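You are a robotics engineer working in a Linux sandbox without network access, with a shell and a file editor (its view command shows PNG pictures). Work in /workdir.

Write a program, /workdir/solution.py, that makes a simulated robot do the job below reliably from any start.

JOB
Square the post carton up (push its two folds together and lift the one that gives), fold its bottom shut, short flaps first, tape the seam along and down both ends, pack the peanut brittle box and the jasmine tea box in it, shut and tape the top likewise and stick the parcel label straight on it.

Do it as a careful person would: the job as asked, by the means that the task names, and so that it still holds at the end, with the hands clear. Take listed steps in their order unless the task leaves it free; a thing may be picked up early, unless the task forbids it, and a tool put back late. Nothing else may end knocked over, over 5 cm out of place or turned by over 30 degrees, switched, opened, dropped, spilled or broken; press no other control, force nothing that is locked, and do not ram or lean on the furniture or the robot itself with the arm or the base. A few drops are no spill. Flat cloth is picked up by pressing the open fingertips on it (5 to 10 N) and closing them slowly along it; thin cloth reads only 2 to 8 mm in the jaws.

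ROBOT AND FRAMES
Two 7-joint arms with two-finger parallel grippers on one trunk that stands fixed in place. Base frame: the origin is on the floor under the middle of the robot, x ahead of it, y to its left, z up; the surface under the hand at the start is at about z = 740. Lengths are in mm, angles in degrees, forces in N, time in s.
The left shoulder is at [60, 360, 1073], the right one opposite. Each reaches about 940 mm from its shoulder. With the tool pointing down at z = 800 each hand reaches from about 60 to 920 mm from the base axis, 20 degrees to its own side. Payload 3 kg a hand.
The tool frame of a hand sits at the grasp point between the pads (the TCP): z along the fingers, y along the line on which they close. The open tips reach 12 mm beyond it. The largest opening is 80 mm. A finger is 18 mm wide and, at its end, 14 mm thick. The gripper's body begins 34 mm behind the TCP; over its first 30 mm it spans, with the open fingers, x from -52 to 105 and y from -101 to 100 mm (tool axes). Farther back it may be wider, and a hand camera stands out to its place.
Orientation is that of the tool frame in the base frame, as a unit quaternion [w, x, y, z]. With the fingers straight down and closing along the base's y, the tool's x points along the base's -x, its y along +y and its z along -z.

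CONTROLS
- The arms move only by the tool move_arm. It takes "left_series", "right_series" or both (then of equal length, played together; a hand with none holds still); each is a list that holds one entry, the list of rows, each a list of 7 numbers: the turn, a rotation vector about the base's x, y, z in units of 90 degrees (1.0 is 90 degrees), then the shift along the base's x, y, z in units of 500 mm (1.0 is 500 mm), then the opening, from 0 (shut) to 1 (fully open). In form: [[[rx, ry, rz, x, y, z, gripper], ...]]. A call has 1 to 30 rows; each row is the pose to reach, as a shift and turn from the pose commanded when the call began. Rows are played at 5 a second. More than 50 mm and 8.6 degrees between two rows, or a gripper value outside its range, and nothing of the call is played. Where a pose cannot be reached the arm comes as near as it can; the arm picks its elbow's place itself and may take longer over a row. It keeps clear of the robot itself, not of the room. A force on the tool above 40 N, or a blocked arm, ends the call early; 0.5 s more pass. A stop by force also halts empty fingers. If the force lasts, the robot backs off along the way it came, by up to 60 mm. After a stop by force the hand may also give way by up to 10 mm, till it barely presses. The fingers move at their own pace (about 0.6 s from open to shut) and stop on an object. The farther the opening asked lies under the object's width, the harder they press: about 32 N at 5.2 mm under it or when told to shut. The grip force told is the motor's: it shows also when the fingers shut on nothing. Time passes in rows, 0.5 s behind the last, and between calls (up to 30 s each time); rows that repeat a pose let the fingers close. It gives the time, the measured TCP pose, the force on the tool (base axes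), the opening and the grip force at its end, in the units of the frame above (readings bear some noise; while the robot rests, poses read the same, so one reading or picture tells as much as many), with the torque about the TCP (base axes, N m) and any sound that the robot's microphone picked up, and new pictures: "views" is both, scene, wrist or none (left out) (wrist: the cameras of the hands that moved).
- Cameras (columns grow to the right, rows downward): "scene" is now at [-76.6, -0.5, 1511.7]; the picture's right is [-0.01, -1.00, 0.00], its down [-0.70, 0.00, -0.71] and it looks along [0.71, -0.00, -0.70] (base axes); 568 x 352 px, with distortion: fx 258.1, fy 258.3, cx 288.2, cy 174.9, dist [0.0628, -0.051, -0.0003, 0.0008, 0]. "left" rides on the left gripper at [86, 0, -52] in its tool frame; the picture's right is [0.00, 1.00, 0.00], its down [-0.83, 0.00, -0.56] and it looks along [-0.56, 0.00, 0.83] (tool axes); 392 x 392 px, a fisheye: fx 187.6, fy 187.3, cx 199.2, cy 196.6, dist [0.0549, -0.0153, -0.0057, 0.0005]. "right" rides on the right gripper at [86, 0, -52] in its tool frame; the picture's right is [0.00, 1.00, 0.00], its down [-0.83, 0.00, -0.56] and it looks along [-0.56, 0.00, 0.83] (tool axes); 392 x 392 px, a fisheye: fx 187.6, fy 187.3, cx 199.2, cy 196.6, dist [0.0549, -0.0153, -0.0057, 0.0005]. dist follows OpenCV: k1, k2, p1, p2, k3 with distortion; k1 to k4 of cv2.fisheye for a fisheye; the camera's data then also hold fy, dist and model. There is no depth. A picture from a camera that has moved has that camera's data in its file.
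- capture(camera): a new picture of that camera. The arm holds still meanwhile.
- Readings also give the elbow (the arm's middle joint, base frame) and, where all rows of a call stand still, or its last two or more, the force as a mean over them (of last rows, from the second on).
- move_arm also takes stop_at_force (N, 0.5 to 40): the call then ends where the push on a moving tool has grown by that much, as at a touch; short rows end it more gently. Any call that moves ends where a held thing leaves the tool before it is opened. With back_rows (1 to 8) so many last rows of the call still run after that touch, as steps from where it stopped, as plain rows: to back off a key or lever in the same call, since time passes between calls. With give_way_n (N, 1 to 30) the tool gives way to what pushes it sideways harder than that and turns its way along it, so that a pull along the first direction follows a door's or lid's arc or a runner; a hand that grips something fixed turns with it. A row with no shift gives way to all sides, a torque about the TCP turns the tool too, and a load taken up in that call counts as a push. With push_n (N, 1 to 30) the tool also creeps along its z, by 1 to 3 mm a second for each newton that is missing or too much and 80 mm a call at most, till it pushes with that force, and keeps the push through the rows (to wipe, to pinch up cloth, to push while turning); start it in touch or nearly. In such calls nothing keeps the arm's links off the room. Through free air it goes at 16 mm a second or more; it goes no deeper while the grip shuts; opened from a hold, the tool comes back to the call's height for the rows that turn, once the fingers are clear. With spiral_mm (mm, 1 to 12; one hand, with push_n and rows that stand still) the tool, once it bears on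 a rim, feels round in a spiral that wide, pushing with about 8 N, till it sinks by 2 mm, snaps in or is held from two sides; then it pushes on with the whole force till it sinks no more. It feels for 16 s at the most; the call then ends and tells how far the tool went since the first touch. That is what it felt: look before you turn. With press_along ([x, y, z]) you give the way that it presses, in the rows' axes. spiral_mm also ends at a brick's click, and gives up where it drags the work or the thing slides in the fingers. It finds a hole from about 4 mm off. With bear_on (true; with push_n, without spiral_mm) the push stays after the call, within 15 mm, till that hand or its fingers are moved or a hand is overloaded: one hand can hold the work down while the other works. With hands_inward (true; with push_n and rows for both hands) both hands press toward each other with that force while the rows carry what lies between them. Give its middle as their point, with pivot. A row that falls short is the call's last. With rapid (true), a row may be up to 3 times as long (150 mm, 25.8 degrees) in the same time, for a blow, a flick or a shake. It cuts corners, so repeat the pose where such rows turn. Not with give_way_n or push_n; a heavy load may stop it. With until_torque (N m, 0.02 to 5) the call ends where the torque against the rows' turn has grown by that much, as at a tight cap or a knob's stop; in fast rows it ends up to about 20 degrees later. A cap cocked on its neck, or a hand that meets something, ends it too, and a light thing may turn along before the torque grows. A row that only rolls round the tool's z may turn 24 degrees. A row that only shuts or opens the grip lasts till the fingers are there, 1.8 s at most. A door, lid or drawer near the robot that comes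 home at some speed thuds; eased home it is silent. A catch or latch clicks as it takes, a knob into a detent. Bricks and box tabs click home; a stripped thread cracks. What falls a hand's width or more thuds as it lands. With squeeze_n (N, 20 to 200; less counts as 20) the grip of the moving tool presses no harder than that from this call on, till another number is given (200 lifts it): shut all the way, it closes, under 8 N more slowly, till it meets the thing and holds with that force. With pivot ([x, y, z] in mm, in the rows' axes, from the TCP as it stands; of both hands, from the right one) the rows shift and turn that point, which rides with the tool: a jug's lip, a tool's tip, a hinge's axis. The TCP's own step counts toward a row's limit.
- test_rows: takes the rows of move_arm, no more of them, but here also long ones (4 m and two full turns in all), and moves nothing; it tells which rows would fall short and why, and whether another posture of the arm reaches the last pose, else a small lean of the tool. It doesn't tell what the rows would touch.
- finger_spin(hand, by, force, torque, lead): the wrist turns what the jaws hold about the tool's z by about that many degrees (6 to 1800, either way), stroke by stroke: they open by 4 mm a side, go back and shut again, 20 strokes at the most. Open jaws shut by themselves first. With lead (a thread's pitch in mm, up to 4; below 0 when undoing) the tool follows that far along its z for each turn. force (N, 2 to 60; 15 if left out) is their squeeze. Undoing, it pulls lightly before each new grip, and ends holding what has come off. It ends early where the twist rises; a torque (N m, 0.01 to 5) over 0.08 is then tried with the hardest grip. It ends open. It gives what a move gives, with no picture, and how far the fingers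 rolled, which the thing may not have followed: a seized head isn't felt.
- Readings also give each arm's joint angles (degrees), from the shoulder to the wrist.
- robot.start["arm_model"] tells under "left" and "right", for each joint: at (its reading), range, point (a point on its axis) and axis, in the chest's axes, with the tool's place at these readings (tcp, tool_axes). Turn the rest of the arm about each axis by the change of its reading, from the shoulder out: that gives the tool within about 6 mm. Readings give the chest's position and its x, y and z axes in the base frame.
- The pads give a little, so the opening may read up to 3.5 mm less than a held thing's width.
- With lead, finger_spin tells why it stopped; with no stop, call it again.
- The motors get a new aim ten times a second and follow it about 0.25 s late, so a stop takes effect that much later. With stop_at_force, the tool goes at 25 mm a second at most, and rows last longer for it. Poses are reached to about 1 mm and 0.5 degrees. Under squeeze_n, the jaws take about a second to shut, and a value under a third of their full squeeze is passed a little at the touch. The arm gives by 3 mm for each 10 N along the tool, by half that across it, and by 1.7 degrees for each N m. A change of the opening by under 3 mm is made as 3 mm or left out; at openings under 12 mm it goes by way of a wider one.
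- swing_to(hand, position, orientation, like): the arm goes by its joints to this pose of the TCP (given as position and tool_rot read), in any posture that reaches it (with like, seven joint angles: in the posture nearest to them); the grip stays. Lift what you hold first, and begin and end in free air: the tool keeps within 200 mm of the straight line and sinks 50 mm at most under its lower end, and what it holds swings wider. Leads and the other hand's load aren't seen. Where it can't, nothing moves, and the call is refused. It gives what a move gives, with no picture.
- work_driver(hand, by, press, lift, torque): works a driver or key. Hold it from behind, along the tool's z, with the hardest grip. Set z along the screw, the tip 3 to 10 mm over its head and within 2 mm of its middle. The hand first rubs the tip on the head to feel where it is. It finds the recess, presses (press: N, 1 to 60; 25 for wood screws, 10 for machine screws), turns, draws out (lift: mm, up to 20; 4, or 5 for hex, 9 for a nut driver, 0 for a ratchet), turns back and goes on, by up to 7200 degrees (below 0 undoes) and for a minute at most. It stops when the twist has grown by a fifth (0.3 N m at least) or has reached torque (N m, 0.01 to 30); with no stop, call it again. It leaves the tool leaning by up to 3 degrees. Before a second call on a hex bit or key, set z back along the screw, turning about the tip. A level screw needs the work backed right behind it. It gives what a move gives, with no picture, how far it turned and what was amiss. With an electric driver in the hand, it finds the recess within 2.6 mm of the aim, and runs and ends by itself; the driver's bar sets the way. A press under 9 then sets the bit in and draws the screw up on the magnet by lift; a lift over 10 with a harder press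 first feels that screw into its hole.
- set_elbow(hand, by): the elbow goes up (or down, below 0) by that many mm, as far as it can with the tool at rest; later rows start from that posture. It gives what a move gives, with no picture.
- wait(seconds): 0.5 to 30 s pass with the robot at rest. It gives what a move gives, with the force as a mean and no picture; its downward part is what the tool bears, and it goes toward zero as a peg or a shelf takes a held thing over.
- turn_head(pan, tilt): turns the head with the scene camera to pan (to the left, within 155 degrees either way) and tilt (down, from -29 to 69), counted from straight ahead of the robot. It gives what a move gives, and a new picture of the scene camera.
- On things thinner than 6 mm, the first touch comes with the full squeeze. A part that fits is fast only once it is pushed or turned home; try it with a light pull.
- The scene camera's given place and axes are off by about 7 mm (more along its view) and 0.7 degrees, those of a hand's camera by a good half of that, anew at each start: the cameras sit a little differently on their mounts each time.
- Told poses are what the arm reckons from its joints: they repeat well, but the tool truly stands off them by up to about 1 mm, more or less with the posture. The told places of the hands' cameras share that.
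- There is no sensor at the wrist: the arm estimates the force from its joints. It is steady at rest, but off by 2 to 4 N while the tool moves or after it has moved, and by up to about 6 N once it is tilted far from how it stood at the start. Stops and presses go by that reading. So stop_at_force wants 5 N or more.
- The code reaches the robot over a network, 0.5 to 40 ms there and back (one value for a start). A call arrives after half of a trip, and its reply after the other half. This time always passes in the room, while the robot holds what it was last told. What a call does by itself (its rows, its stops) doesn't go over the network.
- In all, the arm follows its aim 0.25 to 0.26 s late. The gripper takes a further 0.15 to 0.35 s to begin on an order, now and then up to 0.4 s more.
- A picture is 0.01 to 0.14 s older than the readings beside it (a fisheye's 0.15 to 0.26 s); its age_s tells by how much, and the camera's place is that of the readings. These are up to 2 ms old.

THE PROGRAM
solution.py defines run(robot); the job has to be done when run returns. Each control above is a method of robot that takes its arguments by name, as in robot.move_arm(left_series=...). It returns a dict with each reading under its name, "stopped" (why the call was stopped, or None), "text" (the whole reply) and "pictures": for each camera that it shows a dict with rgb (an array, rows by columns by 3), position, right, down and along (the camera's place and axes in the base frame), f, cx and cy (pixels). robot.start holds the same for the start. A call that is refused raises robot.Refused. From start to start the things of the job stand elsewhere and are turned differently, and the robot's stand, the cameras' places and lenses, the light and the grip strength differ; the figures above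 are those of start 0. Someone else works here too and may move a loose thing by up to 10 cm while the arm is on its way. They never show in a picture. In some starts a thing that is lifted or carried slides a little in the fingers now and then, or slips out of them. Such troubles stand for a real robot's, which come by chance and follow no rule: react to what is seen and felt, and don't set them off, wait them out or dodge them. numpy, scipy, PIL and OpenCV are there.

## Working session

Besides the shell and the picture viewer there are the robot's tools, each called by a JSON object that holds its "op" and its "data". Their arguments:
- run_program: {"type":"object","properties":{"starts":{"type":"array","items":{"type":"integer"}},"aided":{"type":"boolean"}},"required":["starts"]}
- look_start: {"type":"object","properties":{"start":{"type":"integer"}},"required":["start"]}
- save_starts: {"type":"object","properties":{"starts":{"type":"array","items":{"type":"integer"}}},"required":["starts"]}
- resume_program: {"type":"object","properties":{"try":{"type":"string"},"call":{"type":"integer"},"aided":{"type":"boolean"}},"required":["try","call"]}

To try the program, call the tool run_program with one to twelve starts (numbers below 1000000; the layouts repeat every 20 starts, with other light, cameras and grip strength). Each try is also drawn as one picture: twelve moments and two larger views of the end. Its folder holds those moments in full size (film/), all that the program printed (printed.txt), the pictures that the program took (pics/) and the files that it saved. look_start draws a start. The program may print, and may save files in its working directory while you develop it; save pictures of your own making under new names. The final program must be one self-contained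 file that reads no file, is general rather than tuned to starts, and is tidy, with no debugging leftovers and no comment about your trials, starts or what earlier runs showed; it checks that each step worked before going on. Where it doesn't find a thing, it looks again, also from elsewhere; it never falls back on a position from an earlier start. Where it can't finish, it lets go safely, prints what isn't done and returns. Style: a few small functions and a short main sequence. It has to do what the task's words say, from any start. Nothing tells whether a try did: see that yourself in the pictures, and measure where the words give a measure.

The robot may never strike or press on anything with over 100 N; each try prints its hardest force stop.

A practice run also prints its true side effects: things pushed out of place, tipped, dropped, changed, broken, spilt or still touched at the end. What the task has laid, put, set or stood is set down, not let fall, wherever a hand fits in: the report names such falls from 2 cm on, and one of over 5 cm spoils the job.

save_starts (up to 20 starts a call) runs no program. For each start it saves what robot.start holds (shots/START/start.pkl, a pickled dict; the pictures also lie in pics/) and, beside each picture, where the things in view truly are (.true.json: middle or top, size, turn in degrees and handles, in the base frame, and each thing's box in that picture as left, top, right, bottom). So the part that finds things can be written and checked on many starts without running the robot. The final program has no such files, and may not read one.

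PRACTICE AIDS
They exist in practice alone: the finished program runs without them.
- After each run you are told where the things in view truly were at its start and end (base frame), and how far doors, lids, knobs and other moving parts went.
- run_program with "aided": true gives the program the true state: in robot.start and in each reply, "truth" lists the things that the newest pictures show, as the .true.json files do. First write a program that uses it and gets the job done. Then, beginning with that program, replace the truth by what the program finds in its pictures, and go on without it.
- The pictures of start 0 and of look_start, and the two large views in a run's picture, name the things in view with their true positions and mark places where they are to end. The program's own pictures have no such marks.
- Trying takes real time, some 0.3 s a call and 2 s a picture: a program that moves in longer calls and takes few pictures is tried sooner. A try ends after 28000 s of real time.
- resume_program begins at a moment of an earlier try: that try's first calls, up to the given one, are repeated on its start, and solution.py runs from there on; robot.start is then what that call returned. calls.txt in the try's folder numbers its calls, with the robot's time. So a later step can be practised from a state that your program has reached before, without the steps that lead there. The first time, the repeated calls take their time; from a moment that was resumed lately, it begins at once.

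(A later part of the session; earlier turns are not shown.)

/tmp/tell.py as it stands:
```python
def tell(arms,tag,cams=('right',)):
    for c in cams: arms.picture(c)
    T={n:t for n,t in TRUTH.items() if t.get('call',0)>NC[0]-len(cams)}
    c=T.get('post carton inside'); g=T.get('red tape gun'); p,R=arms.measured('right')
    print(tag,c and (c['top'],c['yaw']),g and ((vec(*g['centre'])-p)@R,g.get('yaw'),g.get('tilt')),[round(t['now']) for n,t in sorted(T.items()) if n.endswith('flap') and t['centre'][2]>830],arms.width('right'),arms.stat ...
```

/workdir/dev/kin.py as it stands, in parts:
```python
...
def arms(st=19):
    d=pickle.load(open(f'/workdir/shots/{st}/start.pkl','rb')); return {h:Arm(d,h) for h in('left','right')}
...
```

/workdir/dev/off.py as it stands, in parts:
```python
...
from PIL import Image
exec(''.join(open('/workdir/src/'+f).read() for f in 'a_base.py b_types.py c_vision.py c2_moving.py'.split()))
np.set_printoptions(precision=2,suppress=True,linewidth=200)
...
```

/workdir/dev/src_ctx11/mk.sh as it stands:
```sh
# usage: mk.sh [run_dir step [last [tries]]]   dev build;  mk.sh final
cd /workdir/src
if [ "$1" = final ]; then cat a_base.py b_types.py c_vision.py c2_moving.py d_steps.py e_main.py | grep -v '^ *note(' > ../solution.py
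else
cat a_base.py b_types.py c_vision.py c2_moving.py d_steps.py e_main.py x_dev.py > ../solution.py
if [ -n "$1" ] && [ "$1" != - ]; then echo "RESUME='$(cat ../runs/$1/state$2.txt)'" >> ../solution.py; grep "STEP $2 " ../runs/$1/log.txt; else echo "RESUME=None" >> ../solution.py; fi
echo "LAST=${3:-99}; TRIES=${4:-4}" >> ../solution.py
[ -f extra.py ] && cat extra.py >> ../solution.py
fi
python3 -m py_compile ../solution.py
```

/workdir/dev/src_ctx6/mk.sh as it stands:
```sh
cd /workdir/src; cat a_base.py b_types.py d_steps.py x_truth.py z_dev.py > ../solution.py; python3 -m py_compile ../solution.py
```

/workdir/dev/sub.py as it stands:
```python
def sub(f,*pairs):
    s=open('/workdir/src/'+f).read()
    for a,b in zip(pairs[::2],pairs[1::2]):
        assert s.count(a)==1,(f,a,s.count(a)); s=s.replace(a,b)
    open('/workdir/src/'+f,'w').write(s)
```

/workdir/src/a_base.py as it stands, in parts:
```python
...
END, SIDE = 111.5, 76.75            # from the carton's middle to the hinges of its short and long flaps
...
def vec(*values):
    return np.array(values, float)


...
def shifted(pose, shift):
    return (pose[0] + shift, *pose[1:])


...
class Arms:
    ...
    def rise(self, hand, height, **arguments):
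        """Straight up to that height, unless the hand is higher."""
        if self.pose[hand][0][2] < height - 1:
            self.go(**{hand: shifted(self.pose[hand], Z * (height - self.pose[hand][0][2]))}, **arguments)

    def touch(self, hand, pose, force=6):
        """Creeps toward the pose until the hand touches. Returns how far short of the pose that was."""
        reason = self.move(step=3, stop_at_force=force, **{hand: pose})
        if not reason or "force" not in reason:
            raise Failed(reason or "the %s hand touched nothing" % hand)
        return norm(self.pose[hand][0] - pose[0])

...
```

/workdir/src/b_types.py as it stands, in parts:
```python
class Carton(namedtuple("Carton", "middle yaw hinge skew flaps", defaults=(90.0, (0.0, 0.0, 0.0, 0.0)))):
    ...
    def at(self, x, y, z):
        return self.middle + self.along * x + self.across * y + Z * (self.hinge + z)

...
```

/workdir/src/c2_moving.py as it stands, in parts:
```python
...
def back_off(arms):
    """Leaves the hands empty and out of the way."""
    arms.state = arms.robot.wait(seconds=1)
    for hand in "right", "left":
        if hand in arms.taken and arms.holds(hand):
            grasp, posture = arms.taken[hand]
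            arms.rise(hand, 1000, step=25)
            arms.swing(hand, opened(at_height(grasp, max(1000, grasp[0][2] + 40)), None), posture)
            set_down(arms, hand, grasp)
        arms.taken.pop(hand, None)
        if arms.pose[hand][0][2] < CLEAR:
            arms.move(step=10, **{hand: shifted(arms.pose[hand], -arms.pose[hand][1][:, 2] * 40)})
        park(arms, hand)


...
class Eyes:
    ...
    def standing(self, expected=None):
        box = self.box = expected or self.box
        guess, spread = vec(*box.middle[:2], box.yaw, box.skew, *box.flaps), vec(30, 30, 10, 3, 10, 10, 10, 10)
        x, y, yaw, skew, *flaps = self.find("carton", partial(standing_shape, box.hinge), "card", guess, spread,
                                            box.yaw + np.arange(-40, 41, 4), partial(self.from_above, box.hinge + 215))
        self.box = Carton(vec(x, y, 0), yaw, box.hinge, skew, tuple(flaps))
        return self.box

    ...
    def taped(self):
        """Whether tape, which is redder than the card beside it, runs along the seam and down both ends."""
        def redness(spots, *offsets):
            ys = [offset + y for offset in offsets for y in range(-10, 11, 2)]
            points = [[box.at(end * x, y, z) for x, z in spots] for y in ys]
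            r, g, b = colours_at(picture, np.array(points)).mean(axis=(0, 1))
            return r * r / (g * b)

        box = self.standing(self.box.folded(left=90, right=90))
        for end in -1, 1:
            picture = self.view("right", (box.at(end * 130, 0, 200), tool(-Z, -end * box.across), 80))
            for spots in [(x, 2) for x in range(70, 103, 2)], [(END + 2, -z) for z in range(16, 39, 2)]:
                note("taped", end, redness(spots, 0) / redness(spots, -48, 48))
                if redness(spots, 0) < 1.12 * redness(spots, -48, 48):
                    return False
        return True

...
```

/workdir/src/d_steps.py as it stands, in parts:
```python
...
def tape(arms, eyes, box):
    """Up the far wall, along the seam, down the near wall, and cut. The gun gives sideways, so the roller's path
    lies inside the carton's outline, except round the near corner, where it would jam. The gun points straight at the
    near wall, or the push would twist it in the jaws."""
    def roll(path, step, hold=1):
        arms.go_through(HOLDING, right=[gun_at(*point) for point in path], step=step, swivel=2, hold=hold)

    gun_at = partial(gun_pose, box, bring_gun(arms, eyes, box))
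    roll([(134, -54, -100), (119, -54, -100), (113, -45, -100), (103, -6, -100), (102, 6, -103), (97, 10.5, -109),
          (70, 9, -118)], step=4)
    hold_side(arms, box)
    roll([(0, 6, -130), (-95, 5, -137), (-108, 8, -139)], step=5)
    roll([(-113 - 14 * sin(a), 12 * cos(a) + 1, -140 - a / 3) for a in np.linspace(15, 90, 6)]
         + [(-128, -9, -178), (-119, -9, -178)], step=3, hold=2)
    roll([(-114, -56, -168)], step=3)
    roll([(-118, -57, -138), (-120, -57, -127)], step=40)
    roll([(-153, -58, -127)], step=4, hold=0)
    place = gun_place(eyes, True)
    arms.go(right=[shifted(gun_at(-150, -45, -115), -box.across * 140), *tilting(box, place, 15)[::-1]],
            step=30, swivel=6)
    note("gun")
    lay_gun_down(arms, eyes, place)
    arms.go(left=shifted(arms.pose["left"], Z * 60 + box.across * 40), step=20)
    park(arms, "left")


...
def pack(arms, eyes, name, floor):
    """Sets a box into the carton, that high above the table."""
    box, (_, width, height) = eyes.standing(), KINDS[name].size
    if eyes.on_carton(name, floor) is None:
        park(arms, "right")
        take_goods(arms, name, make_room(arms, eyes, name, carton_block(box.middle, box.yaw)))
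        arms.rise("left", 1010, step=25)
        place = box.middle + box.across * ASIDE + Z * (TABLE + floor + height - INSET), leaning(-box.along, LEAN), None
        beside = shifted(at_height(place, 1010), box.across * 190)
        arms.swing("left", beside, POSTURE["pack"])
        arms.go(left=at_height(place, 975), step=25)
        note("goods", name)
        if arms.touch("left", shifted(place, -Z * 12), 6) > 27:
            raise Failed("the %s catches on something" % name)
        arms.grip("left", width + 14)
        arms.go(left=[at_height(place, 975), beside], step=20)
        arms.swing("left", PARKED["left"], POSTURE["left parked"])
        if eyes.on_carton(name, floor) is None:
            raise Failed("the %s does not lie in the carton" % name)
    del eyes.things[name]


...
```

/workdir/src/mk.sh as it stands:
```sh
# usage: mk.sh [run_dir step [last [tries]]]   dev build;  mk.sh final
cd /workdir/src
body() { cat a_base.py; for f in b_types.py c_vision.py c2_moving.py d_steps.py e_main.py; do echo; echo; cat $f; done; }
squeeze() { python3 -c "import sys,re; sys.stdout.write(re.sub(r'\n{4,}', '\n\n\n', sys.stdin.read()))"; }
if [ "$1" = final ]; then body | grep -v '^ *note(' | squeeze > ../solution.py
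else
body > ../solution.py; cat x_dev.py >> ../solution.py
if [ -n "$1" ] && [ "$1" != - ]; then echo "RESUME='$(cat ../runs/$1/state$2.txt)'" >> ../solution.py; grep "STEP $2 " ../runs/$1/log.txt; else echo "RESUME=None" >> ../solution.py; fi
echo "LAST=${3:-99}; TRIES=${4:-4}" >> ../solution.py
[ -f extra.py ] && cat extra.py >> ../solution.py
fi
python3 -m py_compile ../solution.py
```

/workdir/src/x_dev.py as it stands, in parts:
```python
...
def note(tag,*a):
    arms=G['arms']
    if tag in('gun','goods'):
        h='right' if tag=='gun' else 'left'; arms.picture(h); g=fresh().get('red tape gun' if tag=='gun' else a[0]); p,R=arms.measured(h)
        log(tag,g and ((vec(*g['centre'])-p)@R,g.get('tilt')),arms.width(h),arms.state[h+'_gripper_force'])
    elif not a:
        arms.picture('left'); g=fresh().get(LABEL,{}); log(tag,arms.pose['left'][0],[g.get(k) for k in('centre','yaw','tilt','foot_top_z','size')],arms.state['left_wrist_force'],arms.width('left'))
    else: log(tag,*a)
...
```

{"op": "resume_program", "data": {"try": "114_start145", "call": 178, "aided": true}}

```text
start 145: the program ran to its end; ended at 371 s after 15 calls; force stops 0; side effects: pc carton back bottom is still touched; pc carton front bottom is still touched; picture: runs/115_start145/film.png
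truly, at the start (base frame, mm): peanut brittle box middle [559.0, 74.0, 758.0], turned 162.0 degrees; post carton inside top [613.0, -98.0, 818.0], turned -98.0 degrees; jasmine tea box middle [543.0, 230.0, 760.0], turned -156.0 degrees; parcel label middle [752.0, 164.0, 815.0], turned -112.0 degrees; post carton back bottom flap middle [549.0, -241.0, 751.0], turned to 0.0 degrees (shut 90.0, open 0.0); post carton back wall middle [638.0, -253.0, 751.0], turned to 178.0 degrees (shut 90.0, open 0.0); post carton front bottom flap middle [569.0, -92.0, 742.0], turned to 0.0 degrees (shut 90.0, open 0.0); post carton back top flap middle [726.0, -264.0, 751.0], turned to 0.0 degrees (shut 90.0, open 0.0); post carton left bottom flap middle [578.0, -58.0, 748.0], turned to 0.0 degrees (shut 90.0, open 0.0); post carton left wall middle [662.0, -69.0, 748.0], turned to 2.0 degrees (shut 90.0, open 0.0); post carton front top flap middle [745.0, -116.0, 742.0], turned to 0.0 degrees (shut 90.0, open 0.0); post carton left top flap middle [746.0, -81.0, 748.0], turned to 0.0 degrees (shut 90.0, open 0.0); label feeder middle [776.0, 154.0, 777.0], turned -112.0 degrees
truly, at the end (base frame, mm): post carton middle [605.0, -310.0, 866.0], turned 4.0 degrees; peanut brittle box middle [559.0, 74.0, 758.0], turned 162.0 degrees; post carton inside top [599.0, -234.0, 911.0], turned 4.0 degrees; jasmine tea box middle [543.0, 230.0, 760.0], turned -156.0 degrees; parcel label middle [752.0, 164.0, 815.0], turned -112.0 degrees; post carton left bottom flap middle [526.0, -239.0, 913.0], turned to 90.0 degrees (shut 90.0, open 0.0); post carton left wall middle [488.0, -242.0, 866.0], turned to 89.9 degrees (shut 90.0, open 0.0); post carton front bottom flap middle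 [602.0, -272.0, 917.0], turned to 90.3 degrees (shut 90.0, open 0.0); post carton back bottom flap middle [597.0, -195.0, 917.0], turned to 90.3 degrees (shut 90.0, open 0.0); post carton back wall middle [594.0, -157.0, 866.0], turned to 90.1 degrees (shut 90.0, open 0.0); post carton right bottom flap middle [673.0, -228.0, 913.0], turned to 90.0 degrees (shut 90.0, open 0.0); post carton left top flap middle [488.0, -242.0, 781.0], turned to 0.0 degrees (shut 90.0, open 0.0); post carton back top flap middle [594.0, -158.0, 778.0], turned to 1.0 degrees (shut 90.0, open 0.0); post carton right wall middle [711.0, -226.0, 866.0], turned to 89.9 degrees (shut 90.0, open 0.0); post carton right top flap middle [711.0, -226.0, 782.0], turned to 0.0 degrees (shut 90.0, open 0.0); leaflet middle [991.0, -170.0, 873.0], turned -90.0 degrees
truly, parts that move: post carton back bottom flap turns from 90 (shut) to 0 (open) degrees: 0 at the start, -1.5 to 90.3 on the way, 90.3 at the end; post carton back wall turns from 90 (shut) to 0 (open) degrees: 178 at the start, 90.1 to 178 on the way, 90.1 at the end; post carton front bottom flap turns from 90 (shut) to 0 (open) degrees: 0 at the start, -1 to 90.3 on the way, 90.3 at the end; post carton back top flap turns from 90 (shut) to 0 (open) degrees: 0 at the start, -0.1 to 2.4 on the way, 1 at the end; post carton left bottom flap turns from 90 (shut) to 0 (open) degrees: 0 at the start, 0 to 120.5 on the way, 90 at the end; post carton left wall turns from 90 (shut) to 0 (open) degrees: 2 at the start, 2 to 89.9 on the way, 89.9 at the end; post carton front top flap turns from 90 (shut) to 0 (open) degrees: 0 at the start, -0.1 to 1.5 on the way, 1.4 at the end; post carton left top flap turns from 90 (shut) to 0 (open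) degrees: 0 at the start, 0 to 0 on the way, 0 at the end
#100 (134, -54, -110) 22.0 [ 0.2  1.1 -4.1] 0.17
#101 (113, -45, -110) 23.2 [ 4.7  1.8 -3.9] -0.42
#102 (108, -25, -110) 23.2 [ 2.8  0.5 -4.4] -0.56
#103 (102, 6, -110) 23.2 [ 2.2  1.1 -3.9] -0.16
#104 (70, 9, -118) 22.4 [0.6 1.1 1.8] -0.24
#114 tail [1.7, 1.66, 1.73, 1.73, 1.38, 1.09, 1.01, 1.0, 1.01]
#114 DONE 370.5
```

```bash
cd /workdir; sh dev/farx.sh 'roll([(134,-58,-110)],step=20); roll([(116, -58, -110), (105, -48, -110)], step=4, hold=0); roll([(101, -28, -110)], step=4, hold=0); roll([(98,-6,-110),(98,6,-110)], step=4, hold=0)'
```

```text
#99 STEP 5 shut and tape the bottom
```

{"op": "resume_program", "data": {"try": "114_start145", "call": 178, "aided": true}}

```text
start 145: the program ran to its end; ended at 372 s after 15 calls; force stops 0; side effects: pc carton back bottom is still touched; pc carton front bottom is still touched; picture: runs/116_start145/film.png
truly, at the start (base frame, mm): peanut brittle box middle [559.0, 74.0, 758.0], turned 162.0 degrees; post carton inside top [613.0, -98.0, 818.0], turned -98.0 degrees; jasmine tea box middle [543.0, 230.0, 760.0], turned -156.0 degrees; parcel label middle [752.0, 164.0, 815.0], turned -112.0 degrees; post carton back bottom flap middle [549.0, -241.0, 751.0], turned to 0.0 degrees (shut 90.0, open 0.0); post carton back wall middle [638.0, -253.0, 751.0], turned to 178.0 degrees (shut 90.0, open 0.0); post carton front bottom flap middle [569.0, -92.0, 742.0], turned to 0.0 degrees (shut 90.0, open 0.0); post carton back top flap middle [726.0, -264.0, 751.0], turned to 0.0 degrees (shut 90.0, open 0.0); post carton left bottom flap middle [578.0, -58.0, 748.0], turned to 0.0 degrees (shut 90.0, open 0.0); post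 carton left wall middle [662.0, -69.0, 748.0], turned to 2.0 degrees (shut 90.0, open 0.0); post carton front top flap middle [745.0, -116.0, 742.0], turned to 0.0 degrees (shut 90.0, open 0.0); post carton left top flap middle [746.0, -81.0, 748.0], turned to 0.0 degrees (shut 90.0, open 0.0); label feeder middle [776.0, 154.0, 777.0], turned -112.0 degrees
truly, at the end (base frame, mm): post carton middle [605.0, -310.0, 866.0], turned 4.0 degrees; peanut brittle box middle [559.0, 74.0, 758.0], turned 162.0 degrees; post carton inside top [599.0, -234.0, 911.0], turned 4.0 degrees; jasmine tea box middle [543.0, 230.0, 760.0], turned -156.0 degrees; parcel label middle [752.0, 164.0, 815.0], turned -112.0 degrees; post carton left wall middle [488.0, -242.0, 866.0], turned to 89.9 degrees (shut 90.0, open 0.0); post carton front bottom flap middle [602.0, -272.0, 917.0], turned to 90.3 degrees (shut 90.0, open 0.0); post carton back bottom flap middle [597.0, -195.0, 917.0], turned to 90.3 degrees (shut 90.0, open 0.0); post carton back wall middle [594.0, -157.0, 866.0], turned to 90.1 degrees (shut 90.0, open 0.0); post carton right bottom flap middle [673.0, -228.0, 913.0], turned to 90.0 degrees (shut 90.0, open 0.0); post carton left top flap middle [488.0, -242.0, 781.0], turned to 0.0 degrees (shut 90.0, open 0.0); post carton right wall middle [711.0, -226.0, 866.0], turned to 89.9 degrees (shut 90.0, open 0.0); post carton right top flap middle [711.0, -226.0, 782.0], turned to 0.0 degrees (shut 90.0, open 0.0); leaflet middle [991.0, -170.0, 873.0], turned -90.0 degrees; red tape gun middle [602.0, -600.0, 769.0], turned 0.0 degrees
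truly, parts that move: post carton back bottom flap turns from 90 (shut) to 0 (open) degrees: 0 at the start, 0 to 90.3 on the way, 90.3 at the end; post carton back wall turns from 90 (shut) to 0 (open) degrees: 178 at the start, 90.1 to 178 on the way, 90.1 at the end; post carton front bottom flap turns from 90 (shut) to 0 (open) degrees: 0 at the start, 0 to 90.3 on the way, 90.3 at the end; post carton back top flap turns from 90 (shut) to 0 (open) degrees: 0 at the start, 0 to 0 on the way, 0 at the end; post carton left bottom flap turns from 90 (shut) to 0 (open) degrees: 0 at the start, 0 to 90 on the way, 90 at the end; post carton left wall turns from 90 (shut) to 0 (open) degrees: 2 at the start, 2 to 89.9 on the way, 89.9 at the end; post carton front top flap turns from 90 (shut) to 0 (open) degrees: 0 at the start, 0 to 0 on the way, 0 at the end; post carton left top flap turns from 90 (shut) to 0 (open) degrees: 0 at the start, 0 to 0 on the way, 0 at the end
#100 (134, -58, -110) 22.0 [ 0.4  0.8 -4.2] 0.12
#101 (105, -48, -110) 24.3 [ 5.5  1.1 -3.7] -0.66
#102 (101, -28, -110) 24.3 [ 2.9  0.6 -2.4] -0.35
#103 (98, 6, -110) 23.6 [ 1.   1.2 -4.4] -0.23
#104 (70, 9, -118) 22.8 [0.5 1.2 2.7] -0.31
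#114 tail [2.17, 1.77, 1.22, 1.02, 1.01, 1.0, 1.0, 1.01, 1.0]
#114 DONE 371.7
```

```bash
cd /workdir; sh dev/farx.sh 'roll([(134,-58,-108)],step=20); roll([(120, -58, -108), (97,-6,-108),(97,6,-109)], step=12, hold=0)'
```

```text
#99 STEP 5 shut and tape the bottom
```

{"op": "resume_program", "data": {"try": "114_start145", "call": 178, "aided": true}}

```text
start 145: the program ran to its end; ended at 368 s after 13 calls; force stops 0; side effects: pc carton back bottom is still touched; pc carton front bottom is still touched; picture: runs/117_start145/film.png
truly, at the start (base frame, mm): peanut brittle box middle [559.0, 74.0, 758.0], turned 162.0 degrees; post carton inside top [613.0, -98.0, 818.0], turned -98.0 degrees; jasmine tea box middle [543.0, 230.0, 760.0], turned -156.0 degrees; parcel label middle [752.0, 164.0, 815.0], turned -112.0 degrees; post carton back bottom flap middle [549.0, -241.0, 751.0], turned to 0.0 degrees (shut 90.0, open 0.0); post carton back wall middle [638.0, -253.0, 751.0], turned to 178.0 degrees (shut 90.0, open 0.0); post carton front bottom flap middle [569.0, -92.0, 742.0], turned to 0.0 degrees (shut 90.0, open 0.0); post carton back top flap middle [726.0, -264.0, 751.0], turned to 0.0 degrees (shut 90.0, open 0.0); post carton left bottom flap middle [578.0, -58.0, 748.0], turned to 0.0 degrees (shut 90.0, open 0.0); post carton left wall middle [662.0, -69.0, 748.0], turned to 2.0 degrees (shut 90.0, open 0.0); post carton front top flap middle [745.0, -116.0, 742.0], turned to 0.0 degrees (shut 90.0, open 0.0); post carton left top flap middle [746.0, -81.0, 748.0], turned to 0.0 degrees (shut 90.0, open 0.0); label feeder middle [776.0, 154.0, 777.0], turned -112.0 degrees
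truly, at the end (base frame, mm): post carton middle [605.0, -310.0, 866.0], turned 4.0 degrees; peanut brittle box middle [559.0, 74.0, 758.0], turned 162.0 degrees; post carton inside top [599.0, -234.0, 911.0], turned 4.0 degrees; jasmine tea box middle [543.0, 230.0, 760.0], turned -156.0 degrees; parcel label middle [752.0, 164.0, 815.0], turned -112.0 degrees; post carton left wall middle [488.0, -242.0, 866.0], turned to 89.9 degrees (shut 90.0, open 0.0); post carton front bottom flap middle [602.0, -272.0, 917.0], turned to 90.3 degrees (shut 90.0, open 0.0); post carton back bottom flap middle [597.0, -195.0, 917.0], turned to 90.3 degrees (shut 90.0, open 0.0); post carton back wall middle [594.0, -157.0, 866.0], turned to 90.1 degrees (shut 90.0, open 0.0); post carton right bottom flap middle [673.0, -228.0, 913.0], turned to 90.0 degrees (shut 90.0, open 0.0); post carton left top flap middle [488.0, -242.0, 781.0], turned to 0.0 degrees (shut 90.0, open 0.0); post carton right wall middle [711.0, -226.0, 866.0], turned to 89.9 degrees (shut 90.0, open 0.0); post carton right top flap middle [711.0, -226.0, 782.0], turned to 0.0 degrees (shut 90.0, open 0.0); leaflet middle [991.0, -170.0, 873.0], turned -90.0 degrees; red tape gun middle [601.0, -599.0, 769.0], turned 0.0 degrees
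truly, parts that move: post carton back bottom flap turns from 90 (shut) to 0 (open) degrees: 0 at the start, 0 to 90.3 on the way, 90.3 at the end; post carton back wall turns from 90 (shut) to 0 (open) degrees: 178 at the start, 90.1 to 178 on the way, 90.1 at the end; post carton front bottom flap turns from 90 (shut) to 0 (open) degrees: 0 at the start, 0 to 90.3 on the way, 90.3 at the end; post carton back top flap turns from 90 (shut) to 0 (open) degrees: 0 at the start, 0 to 0 on the way, 0 at the end; post carton left bottom flap turns from 90 (shut) to 0 (open) degrees: 0 at the start, 0 to 90 on the way, 90 at the end; post carton left wall turns from 90 (shut) to 0 (open) degrees: 2 at the start, 2 to 89.9 on the way, 89.9 at the end; post carton front top flap turns from 90 (shut) to 0 (open) degrees: 0 at the start, 0 to 0 on the way, 0 at the end; post carton left top flap turns from 90 (shut) to 0 (open) degrees: 0 at the start, 0 to 0 on the way, 0 at the end
#100 (134, -58, -108) 22.0 [ 0.3  0.4 -4.5] 0.07
#101 (97, 6, -109) 23.6 [ 2.4  1.7 -3. ] -0.19
#102 (70, 9, -118) 22.8 [-0.1  1.2  1.8] -0.25
#112 tail [1.7, 1.61, 1.68, 1.72, 1.45, 1.11, 1.0, 0.99, 0.99]
#112 DONE 367.6
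```

```bash
cd /workdir; sh dev/farx.sh 'roll([(134,-58,-118)],step=20); roll([(118, -58, -118), (100,-6,-118),(99,6,-116)], step=5, hold=0)'
```

```text
#99 STEP 5 shut and tape the bottom
```

{"op": "resume_program", "data": {"try": "114_start145", "call": 178, "aided": true}}

```text
start 145: the program ran to its end; ended at 371 s after 13 calls; force stops 0; side effects: pc carton back bottom is still touched; pc carton front bottom is still touched; picture: runs/118_start145/film.png
truly, at the start (base frame, mm): peanut brittle box middle [559.0, 74.0, 758.0], turned 162.0 degrees; post carton inside top [613.0, -98.0, 818.0], turned -98.0 degrees; jasmine tea box middle [543.0, 230.0, 760.0], turned -156.0 degrees; parcel label middle [752.0, 164.0, 815.0], turned -112.0 degrees; post carton back bottom flap middle [549.0, -241.0, 751.0], turned to 0.0 degrees (shut 90.0, open 0.0); post carton back wall middle [638.0, -253.0, 751.0], turned to 178.0 degrees (shut 90.0, open 0.0); post carton front bottom flap middle [569.0, -92.0, 742.0], turned to 0.0 degrees (shut 90.0, open 0.0); post carton back top flap middle [726.0, -264.0, 751.0], turned to 0.0 degrees (shut 90.0, open 0.0); post carton left bottom flap middle [578.0, -58.0, 748.0], turned to 0.0 degrees (shut 90.0, open 0.0); post carton left wall middle [662.0, -69.0, 748.0], turned to 2.0 degrees (shut 90.0, open 0.0); post carton front top flap middle [745.0, -116.0, 742.0], turned to 0.0 degrees (shut 90.0, open 0.0); post carton left top flap middle [746.0, -81.0, 748.0], turned to 0.0 degrees (shut 90.0, open 0.0); label feeder middle [776.0, 154.0, 777.0], turned -112.0 degrees
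truly, at the end (base frame, mm): post carton middle [605.0, -310.0, 866.0], turned 4.0 degrees; peanut brittle box middle [559.0, 74.0, 758.0], turned 162.0 degrees; post carton inside top [599.0, -234.0, 911.0], turned 4.0 degrees; jasmine tea box middle [543.0, 230.0, 760.0], turned -156.0 degrees; parcel label middle [752.0, 164.0, 815.0], turned -112.0 degrees; post carton left wall middle [488.0, -242.0, 866.0], turned to 89.9 degrees (shut 90.0, open 0.0); post carton front bottom flap middle [602.0, -272.0, 917.0], turned to 90.3 degrees (shut 90.0, open 0.0); post carton back bottom flap middle [597.0, -195.0, 917.0], turned to 90.3 degrees (shut 90.0, open 0.0); post carton back wall middle [594.0, -157.0, 866.0], turned to 90.1 degrees (shut 90.0, open 0.0); post carton right bottom flap middle [673.0, -228.0, 913.0], turned to 90.0 degrees (shut 90.0, open 0.0); post carton left top flap middle [488.0, -242.0, 781.0], turned to 0.0 degrees (shut 90.0, open 0.0); post carton right wall middle [711.0, -226.0, 866.0], turned to 89.9 degrees (shut 90.0, open 0.0); post carton right top flap middle [711.0, -226.0, 782.0], turned to 0.0 degrees (shut 90.0, open 0.0); leaflet middle [991.0, -170.0, 873.0], turned -90.0 degrees; red tape gun middle [602.0, -601.0, 769.0], turned 0.0 degrees
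truly, parts that move: post carton back bottom flap turns from 90 (shut) to 0 (open) degrees: 0 at the start, 0 to 90.3 on the way, 90.3 at the end; post carton back wall turns from 90 (shut) to 0 (open) degrees: 178 at the start, 90.1 to 178 on the way, 90.1 at the end; post carton front bottom flap turns from 90 (shut) to 0 (open) degrees: 0 at the start, 0 to 90.3 on the way, 90.3 at the end; post carton back top flap turns from 90 (shut) to 0 (open) degrees: 0 at the start, 0 to 0 on the way, 0 at the end; post carton left bottom flap turns from 90 (shut) to 0 (open) degrees: 0 at the start, 0 to 90 on the way, 90 at the end; post carton left wall turns from 90 (shut) to 0 (open) degrees: 2 at the start, 2 to 89.9 on the way, 89.9 at the end; post carton front top flap turns from 90 (shut) to 0 (open) degrees: 0 at the start, 0 to 0 on the way, 0 at the end; post carton left top flap turns from 90 (shut) to 0 (open) degrees: 0 at the start, 0 to 0 on the way, 0 at the end
#100 (134, -58, -118) 22.0 [ 6.7  1.  -3.7] -0.56
#101 (99, 6, -116) 23.2 [ 1.1  0.2 -2.8] -0.25
#102 (70, 9, -118) 22.8 [1.  1.1 2.5] -0.34
#112 tail [2.04, 1.72, 1.22, 1.03, 0.99, 0.99, 0.99, 1.0, 0.98]
#112 DONE 370.8
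```

```bash
cd /workdir; sh dev/farx.sh 'roll([(134,-54,-100)],step=20); roll([(128,-54,-95),(119, -54, -92), (113,-45,-91), (104,-6,-93),(102,6,-100)], step=4, hold=0)'
```

```text
#99 STEP 5 shut and tape the bottom
```

{"op": "resume_program", "data": {"try": "114_start145", "call": 178, "aided": true}}

```text
start 145: the program ran to its end; ended at 371 s after 13 calls; force stops 0; side effects: pc carton back bottom is still touched; pc carton front bottom is still touched; picture: runs/119_start145/film.png
truly, at the start (base frame, mm): peanut brittle box middle [559.0, 74.0, 758.0], turned 162.0 degrees; post carton inside top [613.0, -98.0, 818.0], turned -98.0 degrees; jasmine tea box middle [543.0, 230.0, 760.0], turned -156.0 degrees; parcel label middle [752.0, 164.0, 815.0], turned -112.0 degrees; post carton back bottom flap middle [549.0, -241.0, 751.0], turned to 0.0 degrees (shut 90.0, open 0.0); post carton back wall middle [638.0, -253.0, 751.0], turned to 178.0 degrees (shut 90.0, open 0.0); post carton front bottom flap middle [569.0, -92.0, 742.0], turned to 0.0 degrees (shut 90.0, open 0.0); post carton back top flap middle [726.0, -264.0, 751.0], turned to 0.0 degrees (shut 90.0, open 0.0); post carton left bottom flap middle [578.0, -58.0, 748.0], turned to 0.0 degrees (shut 90.0, open 0.0); post carton left wall middle [662.0, -69.0, 748.0], turned to 2.0 degrees (shut 90.0, open 0.0); post carton front top flap middle [745.0, -116.0, 742.0], turned to 0.0 degrees (shut 90.0, open 0.0); post carton left top flap middle [746.0, -81.0, 748.0], turned to 0.0 degrees (shut 90.0, open 0.0); label feeder middle [776.0, 154.0, 777.0], turned -112.0 degrees
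truly, at the end (base frame, mm): post carton middle [605.0, -310.0, 866.0], turned 4.0 degrees; peanut brittle box middle [559.0, 74.0, 758.0], turned 162.0 degrees; post carton inside top [599.0, -234.0, 911.0], turned 4.0 degrees; jasmine tea box middle [543.0, 230.0, 760.0], turned -156.0 degrees; parcel label middle [752.0, 164.0, 815.0], turned -112.0 degrees; post carton left wall middle [488.0, -242.0, 866.0], turned to 89.9 degrees (shut 90.0, open 0.0); post carton front bottom flap middle [602.0, -272.0, 917.0], turned to 90.3 degrees (shut 90.0, open 0.0); post carton back bottom flap middle [597.0, -195.0, 917.0], turned to 90.3 degrees (shut 90.0, open 0.0); post carton back wall middle [594.0, -157.0, 866.0], turned to 90.1 degrees (shut 90.0, open 0.0); post carton right bottom flap middle [673.0, -228.0, 913.0], turned to 90.0 degrees (shut 90.0, open 0.0); post carton left top flap middle [488.0, -242.0, 781.0], turned to 0.0 degrees (shut 90.0, open 0.0); post carton right wall middle [711.0, -226.0, 866.0], turned to 89.9 degrees (shut 90.0, open 0.0); post carton right top flap middle [711.0, -226.0, 782.0], turned to 0.0 degrees (shut 90.0, open 0.0); leaflet middle [991.0, -170.0, 873.0], turned -90.0 degrees; red tape gun middle [601.0, -600.0, 769.0], turned 0.0 degrees
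truly, parts that move: post carton back bottom flap turns from 90 (shut) to 0 (open) degrees: 0 at the start, 0 to 90.3 on the way, 90.3 at the end; post carton back wall turns from 90 (shut) to 0 (open) degrees: 178 at the start, 90.1 to 178 on the way, 90.1 at the end; post carton front bottom flap turns from 90 (shut) to 0 (open) degrees: 0 at the start, 0 to 90.3 on the way, 90.3 at the end; post carton back top flap turns from 90 (shut) to 0 (open) degrees: 0 at the start, 0 to 0 on the way, 0 at the end; post carton left bottom flap turns from 90 (shut) to 0 (open) degrees: 0 at the start, 0 to 90 on the way, 90 at the end; post carton left wall turns from 90 (shut) to 0 (open) degrees: 2 at the start, 2 to 89.9 on the way, 89.9 at the end; post carton front top flap turns from 90 (shut) to 0 (open) degrees: 0 at the start, 0 to 0 on the way, 0 at the end; post carton left top flap turns from 90 (shut) to 0 (open) degrees: 0 at the start, 0 to 0 on the way, 0 at the end
#100 (134, -54, -100) 22.0 [-0.1  1.5 -3.8] 0.07
#101 (102, 6, -100) 23.6 [ 2.7  0.4 -2.2] -0.22
#102 (70, 9, -118) 22.4 [0.6 0.6 2.5] -0.31
#112 tail [2.0, 1.76, 1.24, 1.02, 0.99, 0.98, 0.99, 1.0, 0.99]
#112 DONE 370.7
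```

```bash
cd /workdir; sh dev/farx.sh 'roll([(134,-54,-100),(119, -54, -102), (113,-45,-105), (107,-28,-110),(102,-6,-110),(101,6,-110)], step=4, hold=0)'
```

```text
#99 STEP 5 shut and tape the bottom
```

{"op": "resume_program", "data": {"try": "114_start145", "call": 178, "aided": true}}

```text
start 145: the program ran to its end; ended at 369 s after 12 calls; force stops 0; side effects: pc carton back bottom is still touched; pc carton front bottom is still touched; picture: runs/120_start145/film.png
truly, at the start (base frame, mm): peanut brittle box middle [559.0, 74.0, 758.0], turned 162.0 degrees; post carton inside top [613.0, -98.0, 818.0], turned -98.0 degrees; jasmine tea box middle [543.0, 230.0, 760.0], turned -156.0 degrees; parcel label middle [752.0, 164.0, 815.0], turned -112.0 degrees; post carton back bottom flap middle [549.0, -241.0, 751.0], turned to 0.0 degrees (shut 90.0, open 0.0); post carton back wall middle [638.0, -253.0, 751.0], turned to 178.0 degrees (shut 90.0, open 0.0); post carton front bottom flap middle [569.0, -92.0, 742.0], turned to 0.0 degrees (shut 90.0, open 0.0); post carton back top flap middle [726.0, -264.0, 751.0], turned to 0.0 degrees (shut 90.0, open 0.0); post carton left bottom flap middle [578.0, -58.0, 748.0], turned to 0.0 degrees (shut 90.0, open 0.0); post carton left wall middle [662.0, -69.0, 748.0], turned to 2.0 degrees (shut 90.0, open 0.0); post carton front top flap middle [745.0, -116.0, 742.0], turned to 0.0 degrees (shut 90.0, open 0.0); post carton left top flap middle [746.0, -81.0, 748.0], turned to 0.0 degrees (shut 90.0, open 0.0); label feeder middle [776.0, 154.0, 777.0], turned -112.0 degrees
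truly, at the end (base frame, mm): post carton middle [605.0, -310.0, 866.0], turned 4.0 degrees; peanut brittle box middle [559.0, 74.0, 758.0], turned 162.0 degrees; post carton inside top [599.0, -234.0, 911.0], turned 4.0 degrees; jasmine tea box middle [543.0, 230.0, 760.0], turned -156.0 degrees; parcel label middle [752.0, 164.0, 815.0], turned -112.0 degrees; post carton left wall middle [488.0, -242.0, 866.0], turned to 89.9 degrees (shut 90.0, open 0.0); post carton front bottom flap middle [602.0, -272.0, 917.0], turned to 90.3 degrees (shut 90.0, open 0.0); post carton back bottom flap middle [597.0, -195.0, 917.0], turned to 90.3 degrees (shut 90.0, open 0.0); post carton back wall middle [594.0, -157.0, 866.0], turned to 90.1 degrees (shut 90.0, open 0.0); post carton right bottom flap middle [673.0, -228.0, 913.0], turned to 90.0 degrees (shut 90.0, open 0.0); post carton left top flap middle [488.0, -242.0, 781.0], turned to 0.0 degrees (shut 90.0, open 0.0); post carton right wall middle [711.0, -226.0, 866.0], turned to 89.9 degrees (shut 90.0, open 0.0); post carton right top flap middle [711.0, -226.0, 782.0], turned to 0.0 degrees (shut 90.0, open 0.0); leaflet middle [991.0, -170.0, 873.0], turned -90.0 degrees; red tape gun middle [601.0, -599.0, 769.0], turned 0.0 degrees
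truly, parts that move: post carton back bottom flap turns from 90 (shut) to 0 (open) degrees: 0 at the start, 0 to 90.3 on the way, 90.3 at the end; post carton back wall turns from 90 (shut) to 0 (open) degrees: 178 at the start, 90.1 to 178 on the way, 90.1 at the end; post carton front bottom flap turns from 90 (shut) to 0 (open) degrees: 0 at the start, 0 to 90.3 on the way, 90.3 at the end; post carton back top flap turns from 90 (shut) to 0 (open) degrees: 0 at the start, 0 to 0 on the way, 0 at the end; post carton left bottom flap turns from 90 (shut) to 0 (open) degrees: 0 at the start, 0 to 90 on the way, 90 at the end; post carton left wall turns from 90 (shut) to 0 (open) degrees: 2 at the start, 2 to 89.9 on the way, 89.9 at the end; post carton front top flap turns from 90 (shut) to 0 (open) degrees: 0 at the start, 0 to 0 on the way, 0 at the end; post carton left top flap turns from 90 (shut) to 0 (open) degrees: 0 at the start, 0 to 0 on the way, 0 at the end
#100 (101, 6, -110) 23.2 [ 2.5  0.6 -3.3] -0.26
#101 (70, 9, -118) 22.8 [1.5 0.4 2.4] -0.23
#111 tail [1.63, 1.62, 1.74, 1.75, 1.4, 1.09, 1.0, 0.99, 1.0]
#111 DONE 369.1
```

```bash
cd /workdir/dev; python3 - <<'EOF'
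from sub import sub
sub('d_steps.py','''    roll([(134, -54, -100), (119, -54, -100), (113, -45, -100), (103, -6, -100), (102, 6, -103), (97, 10.5, -109),
          (70, 9, -118)], step=4)
''','''    roll([(134, -54, -100), (119, -54, -100), (113, -45, -103), (107, -28, -110), (103, -6, -110), (102, 6, -110),
          (97, 10.5, -110), (70, 9, -118)], step=4)
''')
sub('c2_moving.py','''        """Whether tape, which is redder than the card beside it, runs along the seam and down both ends."""
        def redness(spots, *offsets):
            ys = [offset + y for offset in offsets for y in range(-10, 11, 2)]
            points = [[box.at(end * x, y, z) for x, z in spots] for y in ys]
''','''        """Whether tape, which is redder than the card beside it, runs all along the seam and down both ends."""
        def redness(x, z, *offsets):
            points = [[box.at(end * x, offset + y, z) for y in range(-14, 15)] for offset in offsets]
''','''            for spots in [(x, 2) for x in range(70, 103, 2)], [(END + 2, -z) for z in range(16, 39, 2)]:
                note("taped", end, redness(spots, 0) / redness(spots, -48, 48))
                if redness(spots, 0) < 1.12 * redness(spots, -48, 48):
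                    return False
''','''            spots = [(x, 2) for x in range(10, 101, 15)] + [(END + 2, -12), (END + 2, -29)]
            note("taped", end, [round(float(redness(*s, 0) / redness(*s, -48, 48)), 2) for s in spots + [(END + 2, -49)]])
            if any(redness(*spot, 0) < 1.15 * redness(*spot, -48, 48) for spot in spots):
                return False
''','''        guess, spread = vec(*box.middle[:2], box.yaw, box.skew, *box.flaps), vec(30, 30, 10, 3, 10, 10, 10, 10)
''','''        guess = vec(*box.middle[:2], box.yaw, box.skew, *box.flaps)
        spread = np.r_[30, 30, 10, vec(3, 10, 10, 10, 10) / (5 if min(box.flaps[:2]) > 75 else 1)]    # shut, it is stiff
''','''            arms.rise(hand, 1000, step=25)
''','''            hanging = hand == "right" and arms.pose[hand][1][2, 2] > -0.5
            arms.rise(hand, 1220 if hanging else 1000, step=25)
''')
EOF
cd ../runs; for r in 103_start140 103_start142; do sed -n '/STEP 9 /,/STEP 10/p' $r/log.txt | cut -c1-190; done; grep -A3 -B3 "^311 " 103_start140/joints.txt | cut -c1-100,170-260;  grep -A1 -B3 "^278 " 103_start142/joints.txt | cut -c1-100,170-260
```

```text
#289 STEP 9 pack the peanut brittle box
#291   see card fish [ 593.9 -240.5   -3.6   90.1  -30.9  -30.1   -0.3   -0.4] 1.00 [[596.0, -239.0, 176.0], -30, -30, 0, 0]
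#293   see yellow fish [ 481.9 -352.5    0. ] 0.00 [622. 146.  59.]
#295   see yellow fish [ 484.7 -355.1    0.6] 0.06 [622. 146.  59.]
#299   see yellow fish [621.9 144.8  60.1] 0.96 [622. 146.  59.]
#305 goods (array([-7.2, -0. , 16.3]), 0) 49.8 6.9
#309 goods (array([-7.6, -0.3, 16.3]), 1) 49.8 6.6
#311 Backing off: the peanut brittle box catches on something
#323   see card fish [ 594.1 -240.6   -3.6   90.2  -31.1  -30.    -0.3   -0.3] 1.00 [[596.0, -239.0, 176.0], -30, -30, 0, 0]
#325   see yellow fish [ 482.1 -352.6    0. ] 0.00 [623. 146.  60.]
#327   see yellow fish [ 477.4 -364.9    4.5] 0.06 [623. 146.  60.]
#331   see yellow fish [623.  144.8  60.2] 0.96 [623. 146.  60.]
#337 goods (array([-8.1,  0.6, 16. ]), 0) 49.8 6.5
#341 goods (array([-7.9,  0. , 16.4]), 1) 49.8 6.0
#350   see yellow fish [ 596.7 -238.6   86.2] 0.82 [ 594. -241.  -94.]
#350 STEP 10 pack the jasmine tea box
#256 STEP 9 pack the peanut brittle box
#258   see card fish [ 596.2 -241.5   -4.8   89.8  -30.8  -31.1   -0.5   -0. ] 0.95 [[596.0, -240.0, 176.0], -30, -31, 0, 0]
#260   see yellow fish [ 484.2 -353.5    0. ] 0.00 [471. -29.  86.]
#262   see yellow fish [ 469.6 -361.6    2.7] 0.02 [471. -29.  86.]
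#267   see yellow fish [471.8 -29.9  85.9] 0.98 [471. -29.  86.]
#273 goods (array([-8.5,  0.1, 16.2]), 0) 49.8 7.9
#277 goods (array([-9.1,  0.3, 16.5]), 0) 49.6 7.7
#278 Backing off: the peanut brittle box catches on something
#290   see card fish [ 596.1 -241.7   -4.7   89.8  -29.   -31.2   -0.5   -0.1] 0.95 [[596.0, -240.0, 176.0], -28, -31, 0, 0]
#292   see yellow fish [ 484.1 -353.7    0. ] 0.00 [472. -29.  86.]
#294   see yellow fish [ 484.1 -353.7    0. ] 0.00 [472. -29.  86.]
#300   see yellow fish [472.6 -29.5  86. ] 0.95 [472. -29.  86.]
#307 goods (array([-8.5,  0.6, 15.8]), 0) 49.0 13.4
#311 goods (array([-9.7,  0.1, 14.8]), 0) 49.0 13.1
#320   see yellow fish [ 598.3 -240.9   84.5] 0.85 [ 596. -241.  -94.]
#320 STEP 10 pack the jasmine tea box
307 swing_to L [60, 25, -30, 99, 37, 53, 98] [605, -54, 1010] F[0, 1, -1] w49.8 R [-30, -32, -1, 142
308 move_arm L [60, 49, -24, 64, 39, 59, 115] [593, -242, 974] F[1, 0, -2] w49.8 R [-30, -32, -1, 14
310 move_arm L [60, 56, -23, 66, 43, 52, 111] [594, -242, 885] F[0, -3, 0] w49.8 R [-30, -32, -1, 14
311 move_arm L [60, 58, -22, 65, 44, 50, 110] [593, -243, 856] F[1, 0, -1] w49.8 R [-30, -32, -1, 14left hand): the force on the tool changed 
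312 wait L [60, 58, -22, 65, 44, 50, 110] [593, -243, 856] F[1, 0, -1] w49.8 R [-30, -32, -1, 142, 0
313 move_arm L [60, 48, -24, 63, 38, 62, 116] [593, -242, 1000] F[0, 0, -2] w49.8 R [-30, -32, -1, 1
314 swing_to L [52, 14, -29, 113, -16, 52, -85] [623, 147, 1000] F[2, 0, -2] w49.8 R [-30, -32, -1, 
274 move_arm L [46, 14, 1, 107, -15, 72, -40] [472, -26, 1010] F[1, 0, 0] w49.8 R [-30, -32, -1, 142
275 swing_to L [60, 26, -31, 97, 38, 55, 96] [612, -55, 1010] F[-1, 0, -1] w49.8 R [-30, -32, -1, 14
276 move_arm L [61, 50, -25, 63, 40, 60, 114] [595, -244, 974] F[0, 1, 0] w49.6 R [-30, -32, -1, 142
278 move_arm L [60, 51, -24, 64, 40, 59, 113] [595, -244, 957] F[-1, -1, 0] w49.6 R [-30, -32, -1, 1left hand): the force on the tool changed  
279 wait L [60, 51, -24, 64, 40, 59, 113] [595, -244, 957] F[-1, -1, 1] w49.6 R [-30, -32, -1, 142, 
```

```bash
cd /workdir/runs; grep -B8 -A3 "Backing" 103_start150/log.txt | cut -c1-170 | head -30; ls -d *start116*; cat 100_start116/printed.txt | head -5
```

```text
#34   see gun radi [ 614.1 -558.3    0.6] 0.75 [ 613. -559.    0.]
#34   see white radi [686.1  21.4  -3.8] 1.00 [688.  23. -94.]
#34 STEP 1 move the gun out of the way
#36   see gun fish [ 613.5 -559.5   -0.4] 0.84 [ 613. -559.    0.]
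#36 STEP 2 make room for the work
#36 work {'bottom': (array([ 595., -240.,    0.]), np.float64(7.0)), 'top': (array([ 595., -240.,    0.]), np.float64(7.0))}
#39   see yellow fish [539.8  49.5   6.6] 0.96 [540.  50.   6.]
#39 drag pea [140.2 155.5   0. ] 0.0 [-32.8  -3.8 773. ] [ 0. -1.] 16.90325206783971
#43 Backing off: stopped in row 7 (left hand): the force on the tool changed by as much as was asked; the commanded pose now lies on the row's line, as far along as the t
#50 work {'bottom': (array([ 595., -240.,    0.]), np.float64(7.0)), 'top': (array([ 595., -240.,    0.]), np.float64(7.0))}
#54   see yellow fish [447.1  58.5   6.3] 0.95 [448.  59.   6.]
#56   see yellow fish [448.   57.8   5.1] 0.96 [448.  59.   6.]
100_start116
Backing off: stopped in row 7 (left hand): the force on the tool changed by as much as was asked; the commanded pose now lies on the row's line, as far along as the tool got
```

```bash
cd /workdir/dev; python3 - <<'EOF'
from sub import sub
sub('d_steps.py','''        if arms.touch("left", shifted(place, -Z * 12), 6) > 27:
''','''        if all(arms.touch("left", shifted(place, -Z * 12), 6) > 27 for _ in range(3)):      # a jolt stops it only once
''')
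EOF
cd ../src; sh mk.sh; cat ../dev/rep.sh
```

```text
cd /workdir/runs; for d in $1_*; do echo "== $d: $(grep -c . $d/calls.txt) calls"; grep -h "Backing\|NOT DONE\| DONE\| gun (\| goods (\| label (\|drag\| sag \|taped" $d/log.txt | sed 's/np.float64//g; s/array//g; s/  */ /g; s/\(\.[0-9]\)[0-9]*/\1/g' | cut -c1-150 | tr '\n' ';'; echo; done
```

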